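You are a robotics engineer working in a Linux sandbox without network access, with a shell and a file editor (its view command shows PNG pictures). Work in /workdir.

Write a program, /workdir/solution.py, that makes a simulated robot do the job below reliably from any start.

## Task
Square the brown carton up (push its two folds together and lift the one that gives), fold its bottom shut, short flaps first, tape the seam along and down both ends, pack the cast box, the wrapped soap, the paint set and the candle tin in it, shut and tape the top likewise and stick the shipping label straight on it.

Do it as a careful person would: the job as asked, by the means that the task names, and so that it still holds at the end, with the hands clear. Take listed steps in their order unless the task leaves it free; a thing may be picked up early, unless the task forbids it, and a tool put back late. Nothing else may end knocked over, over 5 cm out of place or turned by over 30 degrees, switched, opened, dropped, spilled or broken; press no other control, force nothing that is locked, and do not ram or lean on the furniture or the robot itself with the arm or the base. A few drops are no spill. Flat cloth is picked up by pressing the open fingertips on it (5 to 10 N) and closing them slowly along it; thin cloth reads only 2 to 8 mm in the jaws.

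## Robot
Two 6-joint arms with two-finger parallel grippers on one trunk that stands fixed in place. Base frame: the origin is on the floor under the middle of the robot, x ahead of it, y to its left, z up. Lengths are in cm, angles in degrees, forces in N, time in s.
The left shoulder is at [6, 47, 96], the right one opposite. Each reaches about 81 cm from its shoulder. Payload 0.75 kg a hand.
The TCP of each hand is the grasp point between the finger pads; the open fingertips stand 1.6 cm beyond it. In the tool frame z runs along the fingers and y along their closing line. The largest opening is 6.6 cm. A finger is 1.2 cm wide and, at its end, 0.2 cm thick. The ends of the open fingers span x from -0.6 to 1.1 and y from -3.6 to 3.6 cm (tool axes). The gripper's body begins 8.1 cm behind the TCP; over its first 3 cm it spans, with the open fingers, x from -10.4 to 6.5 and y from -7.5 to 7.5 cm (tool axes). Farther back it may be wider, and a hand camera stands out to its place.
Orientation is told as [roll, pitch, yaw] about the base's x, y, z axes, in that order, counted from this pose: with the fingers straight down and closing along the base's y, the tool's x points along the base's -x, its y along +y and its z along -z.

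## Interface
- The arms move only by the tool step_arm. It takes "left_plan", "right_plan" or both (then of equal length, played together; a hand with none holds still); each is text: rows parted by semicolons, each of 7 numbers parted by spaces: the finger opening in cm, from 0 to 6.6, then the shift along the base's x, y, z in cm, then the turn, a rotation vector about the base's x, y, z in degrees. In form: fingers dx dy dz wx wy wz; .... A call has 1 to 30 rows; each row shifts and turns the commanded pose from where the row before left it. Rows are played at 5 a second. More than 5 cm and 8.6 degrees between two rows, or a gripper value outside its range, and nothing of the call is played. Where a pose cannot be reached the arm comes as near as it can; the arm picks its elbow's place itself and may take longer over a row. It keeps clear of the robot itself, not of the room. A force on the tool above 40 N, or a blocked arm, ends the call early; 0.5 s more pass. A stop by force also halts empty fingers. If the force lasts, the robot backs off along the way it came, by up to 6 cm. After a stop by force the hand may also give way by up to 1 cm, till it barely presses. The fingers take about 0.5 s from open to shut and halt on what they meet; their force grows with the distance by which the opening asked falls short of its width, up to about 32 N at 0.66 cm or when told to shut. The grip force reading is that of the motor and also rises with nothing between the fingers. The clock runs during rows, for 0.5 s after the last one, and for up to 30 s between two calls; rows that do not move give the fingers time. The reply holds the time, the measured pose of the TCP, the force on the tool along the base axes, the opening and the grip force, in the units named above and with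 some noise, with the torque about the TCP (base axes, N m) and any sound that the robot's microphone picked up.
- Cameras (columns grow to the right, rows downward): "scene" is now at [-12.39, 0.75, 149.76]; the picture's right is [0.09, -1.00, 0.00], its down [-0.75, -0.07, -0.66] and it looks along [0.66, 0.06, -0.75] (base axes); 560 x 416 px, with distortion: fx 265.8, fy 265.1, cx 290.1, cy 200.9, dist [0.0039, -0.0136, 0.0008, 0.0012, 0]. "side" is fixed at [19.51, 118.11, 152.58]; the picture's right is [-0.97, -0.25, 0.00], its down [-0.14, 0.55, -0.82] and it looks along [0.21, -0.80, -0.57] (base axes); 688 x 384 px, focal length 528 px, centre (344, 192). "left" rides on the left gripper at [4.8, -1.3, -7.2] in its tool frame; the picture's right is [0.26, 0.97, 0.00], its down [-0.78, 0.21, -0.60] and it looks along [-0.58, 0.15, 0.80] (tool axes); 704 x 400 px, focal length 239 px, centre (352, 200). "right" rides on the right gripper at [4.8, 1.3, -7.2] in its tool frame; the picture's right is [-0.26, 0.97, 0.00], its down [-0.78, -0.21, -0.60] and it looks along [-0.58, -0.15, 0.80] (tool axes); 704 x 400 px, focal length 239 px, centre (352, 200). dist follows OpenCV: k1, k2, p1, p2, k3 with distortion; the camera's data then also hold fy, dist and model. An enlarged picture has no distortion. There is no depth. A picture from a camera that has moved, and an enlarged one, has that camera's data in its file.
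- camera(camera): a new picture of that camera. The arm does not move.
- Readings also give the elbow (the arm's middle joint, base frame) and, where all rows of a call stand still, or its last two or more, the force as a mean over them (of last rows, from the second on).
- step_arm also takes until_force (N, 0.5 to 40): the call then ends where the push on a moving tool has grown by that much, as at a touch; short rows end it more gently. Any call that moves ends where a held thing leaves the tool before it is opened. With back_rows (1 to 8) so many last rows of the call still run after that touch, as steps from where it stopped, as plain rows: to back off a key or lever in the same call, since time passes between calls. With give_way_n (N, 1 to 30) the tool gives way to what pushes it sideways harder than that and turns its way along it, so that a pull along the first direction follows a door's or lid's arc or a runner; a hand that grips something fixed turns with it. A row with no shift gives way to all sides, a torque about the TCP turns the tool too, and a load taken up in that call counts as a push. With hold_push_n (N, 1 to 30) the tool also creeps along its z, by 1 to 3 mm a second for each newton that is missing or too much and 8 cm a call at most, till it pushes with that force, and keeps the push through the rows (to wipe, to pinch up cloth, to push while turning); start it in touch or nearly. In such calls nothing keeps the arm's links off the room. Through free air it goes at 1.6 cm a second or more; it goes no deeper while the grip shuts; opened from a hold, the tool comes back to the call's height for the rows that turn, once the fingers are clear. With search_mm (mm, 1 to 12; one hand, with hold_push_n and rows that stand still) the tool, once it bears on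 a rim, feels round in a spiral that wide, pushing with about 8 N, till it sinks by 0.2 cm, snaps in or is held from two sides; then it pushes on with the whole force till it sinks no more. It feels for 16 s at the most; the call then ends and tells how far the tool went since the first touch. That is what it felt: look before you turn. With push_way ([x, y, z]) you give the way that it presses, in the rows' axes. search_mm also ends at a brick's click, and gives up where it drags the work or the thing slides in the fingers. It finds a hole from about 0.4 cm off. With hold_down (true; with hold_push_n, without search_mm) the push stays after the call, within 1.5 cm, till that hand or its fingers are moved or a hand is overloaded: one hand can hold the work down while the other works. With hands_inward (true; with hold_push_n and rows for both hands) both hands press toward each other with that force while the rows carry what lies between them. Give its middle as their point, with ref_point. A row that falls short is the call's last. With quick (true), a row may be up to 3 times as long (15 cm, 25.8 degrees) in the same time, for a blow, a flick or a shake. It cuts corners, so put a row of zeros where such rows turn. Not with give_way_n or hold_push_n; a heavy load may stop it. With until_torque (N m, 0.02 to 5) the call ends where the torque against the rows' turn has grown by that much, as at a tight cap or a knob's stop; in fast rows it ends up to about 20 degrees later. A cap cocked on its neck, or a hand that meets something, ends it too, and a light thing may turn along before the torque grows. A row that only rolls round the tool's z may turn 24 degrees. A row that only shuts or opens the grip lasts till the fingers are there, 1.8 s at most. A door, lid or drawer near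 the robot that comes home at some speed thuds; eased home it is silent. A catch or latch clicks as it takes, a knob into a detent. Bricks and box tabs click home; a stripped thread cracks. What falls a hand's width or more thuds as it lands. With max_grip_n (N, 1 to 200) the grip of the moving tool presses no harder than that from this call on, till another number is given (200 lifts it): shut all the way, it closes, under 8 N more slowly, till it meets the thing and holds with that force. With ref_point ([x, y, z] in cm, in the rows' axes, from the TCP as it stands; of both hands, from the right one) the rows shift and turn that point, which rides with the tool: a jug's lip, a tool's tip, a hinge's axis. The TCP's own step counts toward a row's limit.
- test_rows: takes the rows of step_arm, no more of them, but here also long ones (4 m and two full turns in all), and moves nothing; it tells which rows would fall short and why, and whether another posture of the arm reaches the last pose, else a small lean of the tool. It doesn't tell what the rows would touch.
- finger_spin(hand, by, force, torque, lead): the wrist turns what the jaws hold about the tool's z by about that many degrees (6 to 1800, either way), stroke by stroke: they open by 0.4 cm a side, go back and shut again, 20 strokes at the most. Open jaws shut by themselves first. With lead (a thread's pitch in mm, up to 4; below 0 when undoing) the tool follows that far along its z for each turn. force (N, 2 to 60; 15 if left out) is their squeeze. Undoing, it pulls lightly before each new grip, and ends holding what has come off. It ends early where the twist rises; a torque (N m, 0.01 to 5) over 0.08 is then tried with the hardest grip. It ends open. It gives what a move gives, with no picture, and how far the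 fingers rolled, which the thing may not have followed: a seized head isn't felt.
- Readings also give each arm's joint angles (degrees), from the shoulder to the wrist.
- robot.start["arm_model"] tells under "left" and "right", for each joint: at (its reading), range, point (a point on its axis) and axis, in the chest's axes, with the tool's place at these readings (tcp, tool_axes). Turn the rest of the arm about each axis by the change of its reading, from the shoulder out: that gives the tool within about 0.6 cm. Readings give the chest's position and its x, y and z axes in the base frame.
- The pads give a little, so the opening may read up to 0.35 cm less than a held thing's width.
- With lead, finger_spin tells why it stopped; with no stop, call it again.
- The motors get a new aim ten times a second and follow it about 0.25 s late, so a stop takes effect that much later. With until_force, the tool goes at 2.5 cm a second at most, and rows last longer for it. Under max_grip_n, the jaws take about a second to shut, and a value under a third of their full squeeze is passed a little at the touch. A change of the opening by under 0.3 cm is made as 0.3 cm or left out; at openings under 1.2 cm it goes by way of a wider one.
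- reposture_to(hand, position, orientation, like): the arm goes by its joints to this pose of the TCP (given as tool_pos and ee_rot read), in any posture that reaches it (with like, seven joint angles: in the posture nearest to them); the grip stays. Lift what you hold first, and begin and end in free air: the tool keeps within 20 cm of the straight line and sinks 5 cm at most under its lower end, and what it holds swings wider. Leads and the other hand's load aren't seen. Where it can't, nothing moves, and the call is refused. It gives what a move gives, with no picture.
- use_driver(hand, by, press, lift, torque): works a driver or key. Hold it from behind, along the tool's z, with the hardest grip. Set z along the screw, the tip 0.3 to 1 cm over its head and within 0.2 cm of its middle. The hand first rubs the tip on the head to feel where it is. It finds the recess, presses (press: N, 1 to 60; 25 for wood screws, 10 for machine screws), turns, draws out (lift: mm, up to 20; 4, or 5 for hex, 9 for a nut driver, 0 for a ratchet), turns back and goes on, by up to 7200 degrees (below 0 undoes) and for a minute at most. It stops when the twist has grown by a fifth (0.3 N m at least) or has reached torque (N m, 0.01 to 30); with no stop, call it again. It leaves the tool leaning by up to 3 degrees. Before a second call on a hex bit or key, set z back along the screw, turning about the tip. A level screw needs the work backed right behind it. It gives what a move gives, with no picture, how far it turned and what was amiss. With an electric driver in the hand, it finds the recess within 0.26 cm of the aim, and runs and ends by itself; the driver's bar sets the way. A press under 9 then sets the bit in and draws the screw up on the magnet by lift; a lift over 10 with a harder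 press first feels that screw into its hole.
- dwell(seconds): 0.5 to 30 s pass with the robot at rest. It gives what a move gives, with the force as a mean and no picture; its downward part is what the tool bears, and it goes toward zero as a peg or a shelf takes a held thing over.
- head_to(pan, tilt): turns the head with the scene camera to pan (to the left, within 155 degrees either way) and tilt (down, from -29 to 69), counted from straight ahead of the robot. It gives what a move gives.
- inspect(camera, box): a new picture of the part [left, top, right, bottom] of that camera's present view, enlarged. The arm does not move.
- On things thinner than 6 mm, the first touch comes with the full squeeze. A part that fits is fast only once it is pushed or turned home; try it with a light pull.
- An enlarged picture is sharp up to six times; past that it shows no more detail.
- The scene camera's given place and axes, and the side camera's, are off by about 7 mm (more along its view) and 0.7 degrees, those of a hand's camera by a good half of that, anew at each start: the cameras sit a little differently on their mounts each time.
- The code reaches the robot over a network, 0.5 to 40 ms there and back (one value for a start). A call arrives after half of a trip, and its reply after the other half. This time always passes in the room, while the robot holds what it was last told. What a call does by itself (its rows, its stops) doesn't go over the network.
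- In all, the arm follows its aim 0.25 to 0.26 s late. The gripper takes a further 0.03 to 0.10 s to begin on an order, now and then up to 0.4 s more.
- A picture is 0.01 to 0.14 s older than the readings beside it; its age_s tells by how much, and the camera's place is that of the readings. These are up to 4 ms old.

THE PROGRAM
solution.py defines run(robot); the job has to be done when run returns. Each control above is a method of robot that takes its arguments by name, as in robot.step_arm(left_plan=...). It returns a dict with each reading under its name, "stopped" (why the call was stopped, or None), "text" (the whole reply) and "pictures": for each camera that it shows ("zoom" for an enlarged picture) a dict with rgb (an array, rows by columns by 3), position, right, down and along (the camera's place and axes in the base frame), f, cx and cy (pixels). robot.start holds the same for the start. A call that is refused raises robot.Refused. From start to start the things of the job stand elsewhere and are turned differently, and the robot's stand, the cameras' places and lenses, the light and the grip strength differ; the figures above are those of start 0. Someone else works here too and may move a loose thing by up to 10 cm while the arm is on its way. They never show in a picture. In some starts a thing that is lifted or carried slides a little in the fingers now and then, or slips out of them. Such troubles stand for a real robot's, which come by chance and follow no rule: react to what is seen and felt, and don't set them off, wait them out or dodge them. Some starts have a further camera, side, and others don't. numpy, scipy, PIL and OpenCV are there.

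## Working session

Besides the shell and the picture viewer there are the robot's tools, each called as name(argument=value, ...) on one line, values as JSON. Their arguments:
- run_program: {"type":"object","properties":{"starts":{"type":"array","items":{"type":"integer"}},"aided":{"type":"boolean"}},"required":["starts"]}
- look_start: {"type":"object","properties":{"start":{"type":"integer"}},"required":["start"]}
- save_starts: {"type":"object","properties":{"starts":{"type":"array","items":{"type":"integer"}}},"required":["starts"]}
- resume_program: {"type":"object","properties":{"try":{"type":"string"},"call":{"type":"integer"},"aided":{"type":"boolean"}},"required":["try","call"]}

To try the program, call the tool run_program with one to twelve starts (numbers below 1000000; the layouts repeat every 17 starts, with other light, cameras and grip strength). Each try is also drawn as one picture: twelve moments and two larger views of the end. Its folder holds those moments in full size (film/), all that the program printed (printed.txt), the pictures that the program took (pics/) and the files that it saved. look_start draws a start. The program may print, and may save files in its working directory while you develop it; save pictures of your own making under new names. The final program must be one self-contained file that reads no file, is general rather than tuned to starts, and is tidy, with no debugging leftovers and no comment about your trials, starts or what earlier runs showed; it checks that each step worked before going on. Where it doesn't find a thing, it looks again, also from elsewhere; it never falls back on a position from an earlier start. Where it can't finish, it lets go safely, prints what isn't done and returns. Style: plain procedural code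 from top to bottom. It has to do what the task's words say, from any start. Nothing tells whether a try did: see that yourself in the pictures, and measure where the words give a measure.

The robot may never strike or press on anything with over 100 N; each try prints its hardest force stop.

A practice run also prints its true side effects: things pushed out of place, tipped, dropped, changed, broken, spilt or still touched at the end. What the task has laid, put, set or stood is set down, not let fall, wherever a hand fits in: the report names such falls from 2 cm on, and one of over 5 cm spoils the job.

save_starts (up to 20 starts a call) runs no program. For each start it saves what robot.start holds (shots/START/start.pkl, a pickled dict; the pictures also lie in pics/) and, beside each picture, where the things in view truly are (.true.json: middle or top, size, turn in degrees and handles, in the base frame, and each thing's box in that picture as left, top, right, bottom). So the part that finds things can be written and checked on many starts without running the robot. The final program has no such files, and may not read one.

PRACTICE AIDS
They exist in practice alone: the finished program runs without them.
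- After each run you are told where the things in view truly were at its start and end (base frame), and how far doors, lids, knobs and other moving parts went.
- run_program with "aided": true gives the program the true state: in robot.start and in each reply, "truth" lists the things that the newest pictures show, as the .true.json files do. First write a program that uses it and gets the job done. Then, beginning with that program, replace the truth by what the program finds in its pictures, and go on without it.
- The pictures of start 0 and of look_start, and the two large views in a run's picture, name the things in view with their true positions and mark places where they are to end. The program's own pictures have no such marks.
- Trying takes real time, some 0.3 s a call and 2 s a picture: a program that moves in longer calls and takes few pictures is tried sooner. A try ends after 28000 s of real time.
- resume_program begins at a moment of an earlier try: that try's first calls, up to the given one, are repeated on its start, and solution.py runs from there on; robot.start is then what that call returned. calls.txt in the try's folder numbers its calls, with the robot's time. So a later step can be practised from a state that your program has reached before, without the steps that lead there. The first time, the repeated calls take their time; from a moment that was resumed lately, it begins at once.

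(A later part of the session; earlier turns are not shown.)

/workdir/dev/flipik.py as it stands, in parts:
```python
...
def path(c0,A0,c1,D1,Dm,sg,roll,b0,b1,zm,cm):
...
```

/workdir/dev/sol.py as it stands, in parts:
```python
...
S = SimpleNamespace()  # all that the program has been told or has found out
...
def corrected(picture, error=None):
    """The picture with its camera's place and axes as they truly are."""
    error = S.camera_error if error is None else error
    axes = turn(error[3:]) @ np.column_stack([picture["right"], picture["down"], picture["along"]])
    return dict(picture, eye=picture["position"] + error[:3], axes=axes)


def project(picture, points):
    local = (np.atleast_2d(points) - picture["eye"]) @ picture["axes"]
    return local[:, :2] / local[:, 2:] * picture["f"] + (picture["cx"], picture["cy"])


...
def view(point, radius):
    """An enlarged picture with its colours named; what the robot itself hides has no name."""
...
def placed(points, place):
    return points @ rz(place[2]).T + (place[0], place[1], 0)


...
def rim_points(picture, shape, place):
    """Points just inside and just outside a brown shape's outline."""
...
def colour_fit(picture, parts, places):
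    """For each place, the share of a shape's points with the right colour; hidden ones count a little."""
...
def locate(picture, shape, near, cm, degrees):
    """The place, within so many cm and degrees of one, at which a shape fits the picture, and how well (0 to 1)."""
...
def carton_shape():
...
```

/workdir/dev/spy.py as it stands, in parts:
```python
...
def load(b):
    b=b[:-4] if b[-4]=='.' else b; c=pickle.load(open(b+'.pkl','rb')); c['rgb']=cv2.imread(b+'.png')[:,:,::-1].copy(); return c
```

```bash
cd /workdir && for s in 175 176 177; do echo "## $s"; grep -v 'saw\|table\|cal \|== [01] \| down \| in l\|left r\|136 r' runs/081_start$s/log.txt | cut -c1-150 | sed 's/; the commanded pose.*//'; done
```

```text
## 175
 30 == 2 square  t=35 wall=62
 31   tube 2 err [0.76 0.23 0.01] 0.98  | (35.5,-2.5,74.2) -90 0
 31   chose (array([36.26, -2.27,  0.01]), array([36.26, -5.27,  0.01])) room 0.8
 38 risen l e(0.9,0.6,-0.1) F(2,4,6) w0.0 r e(1.1,0.1,1.0) F(0,-3,12) lw=95 | (35.2,-4.7,74.5) -95 2
 42   tube 34 err [0.56 0.23 0.26] 0.97  | (35.2,-4.8,74.2) -94 0
 42   chose (array([35.76, -4.57, -3.74]), array([35.76, -4.57, -3.74])) room 0.9
 48 risen l e(0.5,0.2,-0.1) F(-2,8,5) w0.0 r e(0.6,0.2,0.8) F(-4,-6,10) lw=96 | (35.4,-5.0,74.2) -93 0
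 50   chose [35.76 -4.57 -3.74] room 1.2
 56   tube 90 err [0.6  0.77 0.34] 0.95  | (35.4,-5.7,74.2) -93 0
 56 == 3 stand  t=110 wall=161
 56   chose (array([34.5, -4.5, 10. ]), 110) room 1.5
 59 gripped l e(0.1,-0.1,-0.1) F(0,3,1) w0.3 r e(0.0,-0.3,-0.1) F(-2,-0,5) w0.3 lw=91 rw=91 | (35.4,-5.6,74.2) -93 0
 61 stood l e(0.1,-0.1,0.7) F(11,-9,13) w0.3 r e(0.1,-0.0,0.4) F(6,3,8) w0.3 lw=89 rw=89 | (27.9,-5.8,85.9) -80 84
 64 == 4 place  t=136 wall=210
 66   carton [ 39.34  -3.7  100.13] [0.71 0.17 0.13] 0.83  | (31.1,-5.2,86.4) -80 90
 67   carton [39.3  -3.54 99.38] [ 0.67  0.33 -0.62] 0.79  | (31.1,-5.2,86.4) -80 90
 68   carton [39.29 -3.53 99.19] [ 0.65  0.34 -0.81] 0.80  | (31.1,-5.2,86.4) -80 90
 68   chose [ 37.5  -6.  155. ] room 2.0
 70   carton [39.23 -3.57 99.56] [ 0.59  0.3  -0.44] 0.71 lw=89 rw=89 | (31.1,-5.2,86.4) -80 90
 72 pinched r e(-0.2,-0.3,-0.5) F(2,3,-0) w0.2 lw=89 rw=89 | (31.0,-5.2,86.4) -81 90
 77   carton [ 39.68  -7.3  156.75] [ 3.13 -1.08  2.75] 0.80  | (33.2,-13.1,86.4) -26 90
 78   carton [ 40.06  -7.36 155.44] [ 3.51 -1.14  1.44] 0.83  | (33.2,-13.1,86.4) -26 90
 79   carton [ 39.96  -7.31 155.25] [ 3.4  -1.08  1.25] 0.85  | (33.2,-13.1,86.4) -26 90
 79   chose [ 37.5  -7.5 155. ] room 2.0
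 81   carton [ 40.08  -7.35 155.06] [ 3.52 -1.12  1.06] 0.78 lw=78 rw=78 | (33.2,-13.1,86.4) -26 90
 83 pinched r e(0.0,-0.2,-0.2) F(-1,-1,5) w0.2 lw=78 rw=78 | (33.2,-13.2,86.4) -26 90
 88   carton [ 37.94  -7.64 156.13] [ 4.11 -1.27  1.13] 0.77  | (30.6,-13.3,86.4) -25 90
 89   carton [ 37.56  -7.5  156.44] [ 3.73 -1.13  1.44] 0.81  | (30.6,-13.3,86.4) -25 90
 90   carton [ 38.07  -7.7  155.63] [ 4.24 -1.33  0.63] 0.81  | (30.6,-13.3,86.4) -25 90
 90   chose [ 38.07  -7.7  155.63] room 1.8
 90 == 5 bottom  t=175 wall=280
 92   carton [ 37.71  -7.5  156.44] [ 3.88 -1.13  1.44] 0.64 lw=78 rw=78 | (30.6,-13.3,86.4) -25 90
 94 130 l e(-0.6,-0.3,1.6) F(2,-7,14) r e(0.7,-0.7,1.8) F(0,-8,11) lbf=20 rbf=26 lw=83 rw=83 | (30.4,-13.7,86.4) -23 90
 98 creased l e(-1.8,-0.6,2.5) F(-9,5,15) w1.2 r e(0.5,-0.6,1.5) F(0,-3,11) w0.9 lbf=4 rbf=36 lw=87 rw=87 | (32.7,-15.3,86.4) -20 90
101   ! travel<come_to_carton  ['heard: thud']
104   carton [ 39.37 -11.34 150.38] [ 3.56 -1.81 33.38] 0.65 lbf=12 rbf=17 lw=77 rw=77 | (29.0,-13.0,86.4) -63 90
106   carton [ 39.67 -11.2  153.81] [ 3.25 -0.93 33.81] 0.61 rbf=17 rw=79 | (29.8,-14.1,86.4) -60 90
107   carton [ 38.79 -12.82 120.63] [ 2.37 -2.55  0.63] 0.81 rbf=17 rw=79 | (29.8,-14.1,86.4) -60 90
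108   carton [ 38.77 -12.75 121.  ] [ 2.35 -2.47  1.  ] 0.81 rbf=17 rw=79 | (29.8,-14.1,86.4) -60 90
111 long l(33.9,-4.6,89.0) e(-6.3,7.3,-1.2) F(3,-1,2) r(37.3,-13.7,90.1) e(-0.0,-0.1,-0.1) F(1,-0,4) lw=6 rw=6 | (28.8,-8.9,86.4) -14 90
115   carton [ 37.95 -10.11 136.88] [ 6.27 -0.75 -9.12] 0.61 rbf=6 rw=48 | (27.4,-15.7,86.4) -34 90
116   carton [ 35.71 -11.15 148.31] [ 4.03 -1.79  2.31] 0.72 rbf=6 rw=48 | (27.4,-15.7,86.4) -34 90
117   carton [ 35.59 -11.   148.69] [ 3.92 -1.64  2.69] 0.70 rbf=6 rw=48 | (27.4,-15.7,86.4) -34 90
117 FAILED Trouble('the carton does not stand as it should') rbf=6 rw=48 | (27.4,-15.7,86.4) -34 90 
## 176
 30 == 2 square  t=35 wall=65
 31   tube 2 err [ 0.19 -0.24 -0.26] 0.98  | (35.5,-2.5,74.2) -90 0
 31   chose (array([35.69, -2.74, -0.26]), array([ 35.65, -11.74,  -0.26])) room 0.7
 38 risen l e(1.2,0.8,-0.2) F(2,7,6) w0.0 r e(1.0,0.0,1.1) F(-2,-3,14) lw=92 | (35.8,-10.9,74.2) -95 0
 42   tube 34 err [-0.05 -0.18  0.02] 0.97  | (35.7,-11.0,74.2) -95 0
 42   chose (array([ 35.65, -11.18,  -4.98]), array([ 35.65, -11.18,  -4.98])) room 0.7
 48 risen l e(0.4,0.2,-0.1) F(-1,7,5) w0.0 r e(0.7,0.2,0.9) F(-5,-5,9) lw=96 | (35.9,-11.1,74.2) -94 0
 50   chose [36.17 -5.2  -4.98] room 1.2
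 56   tube 90 err [0.11 0.36 0.04] 0.97  | (36.2,-6.2,74.2) -94 0
 56 == 3 stand  t=112 wall=166
 56   chose (array([34.5, -4.5, 10. ]), 110) room 1.5
 59 gripped l e(0.0,-0.2,-0.1) F(0,5,1) w0.3 r e(0.1,-0.3,-0.2) F(-2,0,4) w0.3 lw=90 rw=90 | (36.3,-6.0,74.2) -94 0
 61 stood l e(-0.1,-0.2,0.7) F(8,-7,14) w0.3 r e(0.3,0.0,0.6) F(12,6,13) w0.3 lw=88 rw=88 | (28.6,-5.3,85.9) -79 84
 64 == 4 place  t=139 wall=215
 66   carton [ 38.    -3.86 101.44] [ 0.25 -0.38 -1.56] 0.87  | (30.3,-5.2,86.4) -77 90
 67   carton [ 38.    -3.8  101.25] [ 0.25 -0.32 -1.75] 0.89  | (30.3,-5.2,86.4) -77 90
 68   carton [ 37.97  -3.8  101.31] [ 0.21 -0.32 -1.69] 0.88  | (30.3,-5.2,86.4) -77 90
 68   chose [ 36.  -6. 160.] room 2.0
 70   carton [ 37.93  -3.8  101.31] [ 0.17 -0.32 -1.69] 0.78 lw=88 rw=88 | (30.3,-5.2,86.4) -77 90
 72 pinched r e(-0.3,-0.3,-0.8) F(5,8,0) w0.2 lw=88 rw=88 | (30.2,-5.2,86.4) -79 90
 77   carton [ 39.08  -7.56 158.56] [ 3.61 -1.65  0.56] 0.76  | (32.6,-13.0,86.4) -22 90
 78   carton [ 39.06  -7.56 158.75] [ 3.59 -1.65  0.75] 0.78  | (32.6,-13.0,86.4) -22 90
 79   carton [ 38.6   -7.43 158.75] [ 3.13 -1.52  0.75] 0.80  | (32.6,-13.0,86.4) -22 90
 79   chose [ 37.5  -9.  160. ] room 2.0
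 81   carton [ 38.58  -7.39 159.19] [ 3.11 -1.48  1.19] 0.75 lw=77 rw=77 | (32.6,-13.0,86.4) -22 90
 83 pinched r e(-0.2,-0.2,-0.4) F(1,2,6) w0.2 lw=77 rw=77 | (32.5,-13.2,86.4) -22 89
 88   carton [ 37.7   -9.34 159.19] [ 3.46 -1.68  0.19] 0.79  | (31.5,-14.8,86.4) -21 90
 89   carton [ 37.18  -9.2  159.38] [ 2.94 -1.54  0.38] 0.74  | (31.5,-14.8,86.4) -21 90
 90   carton [ 37.44  -9.24 159.56] [ 3.2  -1.58  0.56] 0.71  | (31.5,-14.8,86.4) -21 90
 90 FAILED Trouble('the carton does not stand as it should')  | (31.5,-14.8,86.4) -21 90 
## 177
 30 == 2 square  t=34 wall=65
 31   tube 2 err [0.68 0.19 1.38] 0.78  | (31.8,-5.5,74.2) -94 0
 31   chose (array([39.  , -4.5 , -2.62]), array([38.86, -7.5 , -2.62])) room 1.2
 34 on r e(-0.2,-0.0,0.7) F(-2,-7,23)  | (31.8,-5.4,74.2) -94 0
 35 dragged r e(-0.4,0.9,0.7) F(-10,-5,14)  | (38.6,-3.7,74.4) -94 1
 39   tube 2 err [0.48 0.3  1.  ] 1.00  | (38.6,-4.1,74.2) -94 0
 39   chose (array([39.08, -3.8 , -3.  ]), array([38.92, -6.8 , -3.  ])) room 1.2
 46 risen l e(0.8,0.8,-0.0) F(2,4,5) w0.0 r e(1.1,0.2,1.3) F(-1,-4,13) lw=93 | (38.5,-6.0,74.6) -97 2
 50   tube 34 err [0.12 0.3  0.66] 0.98  | (38.3,-6.1,74.2) -96 0
 50   chose (array([38.42, -5.8 , -5.34]), array([38.42, -5.8 , -5.34])) room 0.4
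 56 risen l e(0.6,0.4,-0.1) F(1,4,8) w0.0 r e(0.9,0.0,0.8) F(-2,-5,8) lw=94 | (38.8,-5.9,74.2) -96 0
 58   chose [38.61 -3.8  -5.34] room 1.2
 64   tube 90 err [0.47 0.76 0.83] 0.96  | (38.7,-5.0,74.2) -96 0
 64 == 3 stand  t=125 wall=198
 64   chose (array([34.5,  0. ,  0. ]), 110) room 1.5
 67 gripped l e(0.2,-0.0,0.0) F(-2,2,2) w0.3 r e(0.2,-0.2,-0.1) F(-1,1,4) w0.3 lw=91 rw=91 | (38.8,-4.8,74.2) -96 0
 69 stood l e(0.2,0.0,0.5) F(11,-8,12) w0.3 r e(0.3,0.1,0.5) F(8,4,10) w0.3 lw=89 rw=89 | (28.4,-0.1,85.9) -90 83
 72 == 4 place  t=152 wall=245
 74   carton [40.06  0.08 90.06] [0.21 0.18 0.06] 0.87  | (32.2,-0.1,86.4) -90 90
 75   carton [40.24  0.14 90.63] [0.39 0.24 0.63] 0.91  | (32.2,-0.1,86.4) -90 90
 75   chose [ 37.5  -6.  155. ] room 2.0
 77   carton [40.    0.14 90.  ] [0.15 0.24 0.  ] 0.78 lw=89 rw=89 | (32.2,-0.1,86.4) -90 90
 79 pinched r e(-0.3,-0.1,-1.1) F(6,9,1) w0.2 lw=89 rw=89 | (32.1,0.0,86.4) -90 90
 84   carton [ 37.64  -6.34 153.13] [0.85 0.01 1.13] 0.81  | (33.2,-13.1,86.4) -28 90
 85   carton [ 39.62  -7.3  154.  ] [ 2.83 -0.95  2.  ] 0.85  | (33.2,-13.1,86.4) -28 90
 86   carton [ 39.49  -7.29 154.19] [ 2.7  -0.94  2.19] 0.85  | (33.2,-13.1,86.4) -28 90
 86   chose [ 37.5  -7.5 155. ] room 2.0
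 88   carton [ 39.81  -7.37 154.  ] [ 3.02 -1.02  2.  ] 0.78 lw=80 rw=80 | (33.2,-13.1,86.4) -28 90
 90 pinched r e(-0.1,-0.2,-0.4) F(-1,-1,2) w0.2 lw=80 rw=80 | (33.2,-13.2,86.4) -28 90
 95   carton [ 37.98  -7.46 154.81] [ 3.01 -0.98  1.81] 0.84  | (31.5,-13.3,86.4) -27 90
 96   carton [ 38.16  -7.5  154.56] [ 3.19 -1.02  1.56] 0.83  | (31.5,-13.3,86.4) -27 90
 97   carton [ 38.02  -7.44 154.38] [ 3.05 -0.96  1.38] 0.87  | (31.5,-13.3,86.4) -27 90
 97   chose [ 38.02  -7.44 154.38] room 1.6
 97 == 5 bottom  t=192 wall=316
 99   carton [ 36.34  -6.58 153.69] [ 1.37 -0.1   0.69] 0.68 lw=79 rw=79 | (31.5,-13.3,86.4) -27 90
101   carton [ 38.1   -7.5  154.63] [ 3.13 -1.02  1.63] 0.83  | (31.5,-13.3,86.4) -27 90
102   carton [ 38.12  -7.5  154.56] [ 3.15 -1.02  1.56] 0.83  | (31.5,-13.3,86.4) -27 90
103   carton [ 38.14  -7.5  154.38] [ 3.17 -1.02  1.38] 0.86  | (31.5,-13.3,86.4) -27 90
106 130 l e(1.5,-0.5,3.4) F(11,-10,22) r e(-0.6,-0.1,0.3) F(-9,-6,4) lbf=89 rbf=146 lw=87 rw=87 | (32.2,-13.7,86.5) -28 90
110 creased l e(-0.4,-1.1,3.7) F(-2,-2,22) w1.1 r e(-0.2,-0.5,-0.3) F(-7,-4,-1) w1.1 lbf=89 rbf=170 lw=88 rw=88 | (33.1,-15.5,86.3) -28 90
116   carton [ 38.76  -5.36 145.25] [0.57 0.17 0.25] 0.92 lbf=52 rbf=98 lw=88 rw=88 | (33.8,-11.8,86.4) -35 90
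118   carton [ 38.86  -5.38 145.31] [0.67 0.15 0.31] 0.94  | (33.8,-11.8,86.4) -35 90
121   ! fold_long_flaps<fold_shut row 18 (left hand): the arm was blocked (hand on something o 
121 long l(47.9,3.8,94.6) e(0.0,0.0,0.0) F(-8,7,-3) r(36.6,-8.6,93.3) e(0.0,0.0,0.0) F(5,4,-1) kbf=5 lbf=52 rbf=98 lw=88 rw=88 | (36.8,-8.3,86.4) -35 
122   ! fold_long_flaps<fold_shut row 8 (left hand): the arm was blocked (hand on something ou 
125   carton [ 42.44  -1.3  146.63] [0.95 0.13 1.63] 0.79  | (37.1,-7.7,86.4) -35 90
126   carton [ 42.36  -1.26 146.63] [0.87 0.17 1.63] 0.74  | (37.1,-7.7,86.4) -35 90
127   carton [ 42.26  -1.29 146.75] [0.77 0.14 1.75] 0.73  | (37.1,-7.7,86.4) -35 90
127 FAILED Trouble('the carton does not stand as it should')  | (37.1,-7.7,86.4) -35 90 
```

View /workdir/runs/081_start170/film.png

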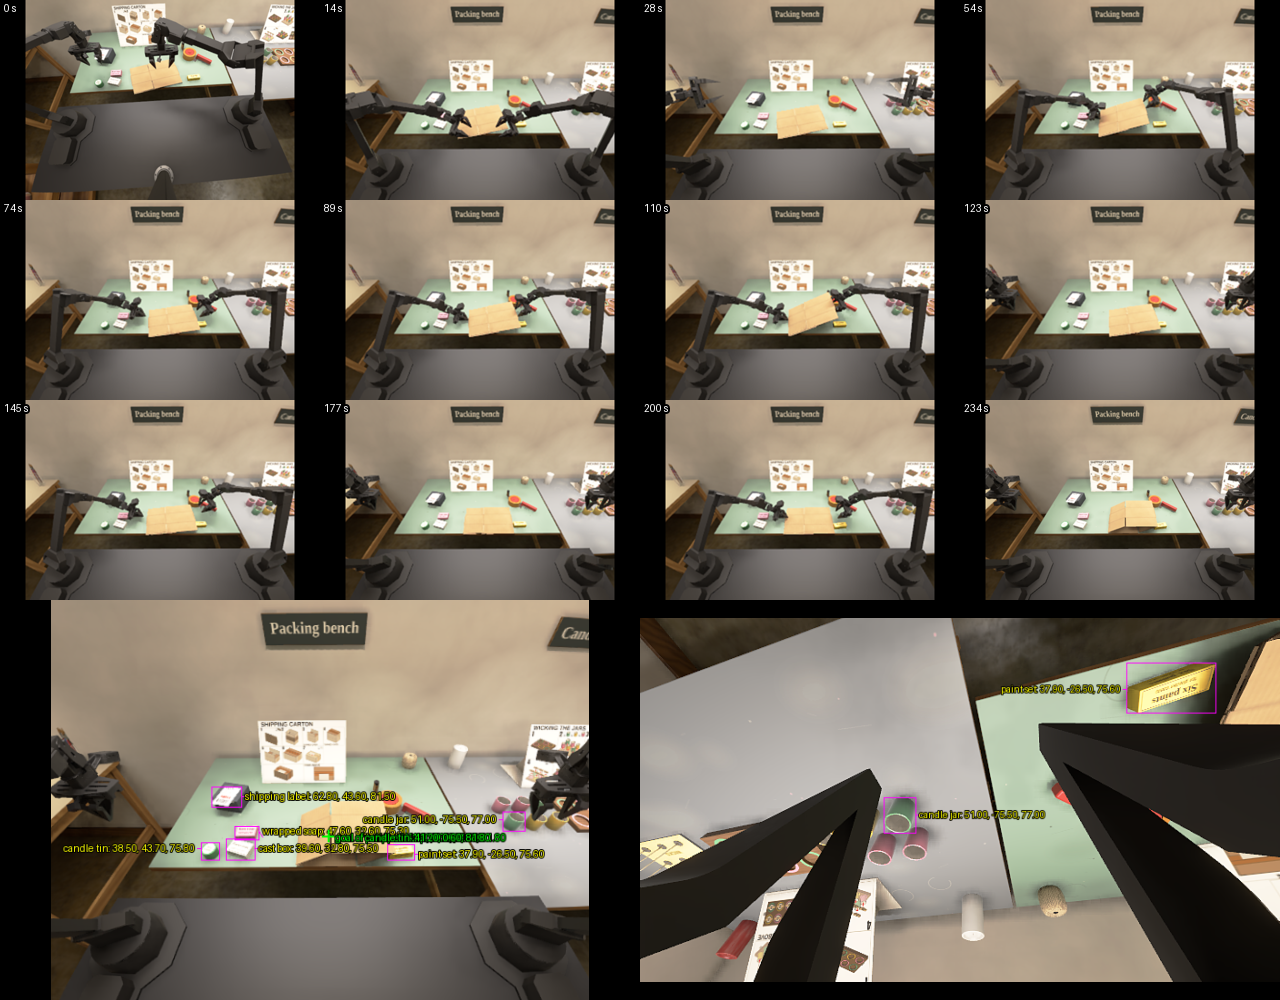

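```bash
cd /workdir && cat /tmp/t2.py | head -40; ls runs/081_start175/my | sed -n 18,30p; cat mont.py | head -20
```

```text
import sys; sys.path.insert(0,'/workdir/dev')
from world import *
def run(f,fn):
    c=load('/workdir/runs/'+f); vars(S).update(c['S']); sol.zoom=lambda *a: corrected(c); print(f,fn(),c['truth'].get('shipping label',{}).get('centre'),S.carton)
run('080_start147/my/321_z_stick_label-drive',lambda: see_label(HELD_LABEL,93))
run('080_start147/my/340_z_stick_label-drive',lambda: see_label(STUCK_LABEL,LID))
run('080_start147/my/312_z_tape_seam-drive',lambda: see_label(HELD_LABEL,93))
run('080_start147/my/312_z_tape_seam-drive',tape_seen)
run('078_start147/my/145_z_tape_seam-drive',tape_seen)
014_z_calibrate-drive.png
016_z_calibrate-drive.pkl
016_z_calibrate-drive.png
017_z_calibrate-drive.pkl
017_z_calibrate-drive.png
019_z_calibrate-drive.pkl
019_z_calibrate-drive.png
020_z_calibrate-drive.pkl
020_z_calibrate-drive.png
022_z_calibrate-drive.pkl
022_z_calibrate-drive.png
023_z_calibrate-drive.pkl
023_z_calibrate-drive.png
import sys, cv2, numpy as np, glob, os
def mont(files,out,cols=3,w=None):
    ims=[cv2.imread(f) for f in files]
    if w: ims=[cv2.resize(i,(w,int(i.shape[0]*w/i.shape[1])),interpolation=cv2.INTER_AREA) for i in ims]
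    H=max(i.shape[0] for i in ims); W=max(i.shape[1] for i in ims)
    rows=(len(ims)+cols-1)//cols
    M=np.zeros((rows*H,cols*W,3),np.uint8)
    for k,(i,f) in enumerate(zip(ims,files)):
        r,c=divmod(k,cols); M[r*H:r*H+i.shape[0],c*W:c*W+i.shape[1]]=i
        cv2.putText(M,os.path.basename(f)[:-4],(c*W+4,r*H+14),0,0.45,(0,255,255),1,cv2.LINE_AA)
    cv2.imwrite(out,M)
if __name__=='__main__':
    mont(sys.argv[4:],sys.argv[1],int(sys.argv[2]),int(sys.argv[3]) or None)
```

```bash
cd /workdir && cat dev/world.py | head -30; cat > /tmp/v1.py <<'E'
import sys,glob; sys.path.insert(0,'/workdir/dev')
from world import *
PAL=np.array([(0,160,0),(255,255,255),(200,120,255),(0,255,255),(0,80,0),(40,100,170),(0,140,255),(0,0,255),(30,30,30)]+[(255,0,0)]*247,np.uint8)
out=[]
for run,n in (('081_start175',67),('081_start176',66),('081_start174',74)):
    c=load(glob.glob('/workdir/runs/%s/my/%03d_*.png'%(run,n))[0]); vars(S).update(c['S']); sol.zoom=lambda *a: corrected(c)
    p=view((0,0,0),1); place,fit=locate(p,carton_shape(),S.carton,8,20); im=c['rgb'][:,:,::-1].copy(); cl=PAL[p['colours']]
    parts=rim_points(p,carton_shape(),place); print(run,place,fit,[colour_fit(p,[q],place[None]) for q in parts])
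    for (col,pts),k in zip(parts,((0,0,255),(255,255,0))):
        for x in project(p,placed(pts,place)):
            for i in (im,cl): cv2.circle(i,tuple(np.int32(x)),1,k,-1)
    out.append(np.vstack([im,cl]))
cv2.imwrite('/workdir/v/a.png',np.hstack([cv2.resize(o,(520,int(o.shape[0]*520/o.shape[1]))) [:760] for o in out]))
E
python3 /tmp/v1.py
```

```text
"""true layouts for offline planning"""
import sys,pickle,glob,time; sys.path.insert(0,'/workdir/dev')
import sol; from sol import *; from spy import load
np.set_printoptions(precision=1,suppress=True,linewidth=190)
N={'feeder':'label feeder','tape gun':'red tape gun'}
def truths():
    try: return pickle.load(open('/workdir/dev/truths.pkl','rb'))
    except OSError: pass
    from layouts import things
    T={s:dict(things(s)) for s in range(17)}
    for f in glob.glob('/workdir/runs/06[34]_*/my/*survey*.pkl'): T[int(f.split('start')[1].split('/')[0])%17].update(pickle.load(open(f,'rb'))['truth'])
    pickle.dump(T,open('/workdir/dev/truths.pkl','wb')); return T
def setup(s):
    T=truths()[s]
    if s==16: T={'label feeder':dict(centre=[52,28],yaw=-90),'red tape gun':dict(centre=[48,-42],yaw=30),**T}
    pass; S.zero={h:np.zeros(6) for h in HANDS}; S.load={h:[] for h in HANDS}; S.places={}; S.taken=set(); S.blocks=dict(ROOM); S.width={h:OPEN for h in HANDS}
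    for n in LYING:
        t=T.get(N.get(n,n))
        if t: note(n,np.r_[t['centre'][:2],t['yaw']+90*(n=='feeder')])
        else: print('no',n)
    foot=T['leaflet']['centre'][0]-10.5 if 'leaflet' in T else 62+14*(s==0); S.table_x=(32 if s==0 else 18,foot); S.blocks.update({('leaflet',i):((foot+20+3.8*i,T['leaflet']['centre'][1] if 'leaflet' in T else T['brown carton']['centre'][1]-5,0),20,25,top) for i,top in enumerate((80,86,92,101))})
    t=T['brown carton']; S.carton=np.r_[t['centre'][:2],t['yaw']+90]
_c=sol.choose; ROOMS=[]
def ch(*a):
    r=_c(*a); ROOMS.append(r[1]); return r
sol.choose=ch
def why(steps,tag=''):
    for i,st in enumerate(steps):
        for h,pose in st.items():
            pts=hand_points(pose,OPEN,S.load[h]); c={k:clearance(pts,[b]) for k,b in S.blocks.items() if k not in('table','carton')}; k=min(c,key=c.get)
081_start175 [39.3 -3.5 99.4] 0.78571427 [array([0.8], dtype=float32), array([0.8], dtype=float32)]
081_start176 [ 38.   -3.9 101.4] 0.8707386 [array([0.9], dtype=float32), array([0.8], dtype=float32)]
081_start174 [36.2 -1.4 90.2] 0.86129034 [array([0.9], dtype=float32), array([0.8], dtype=float32)]
```

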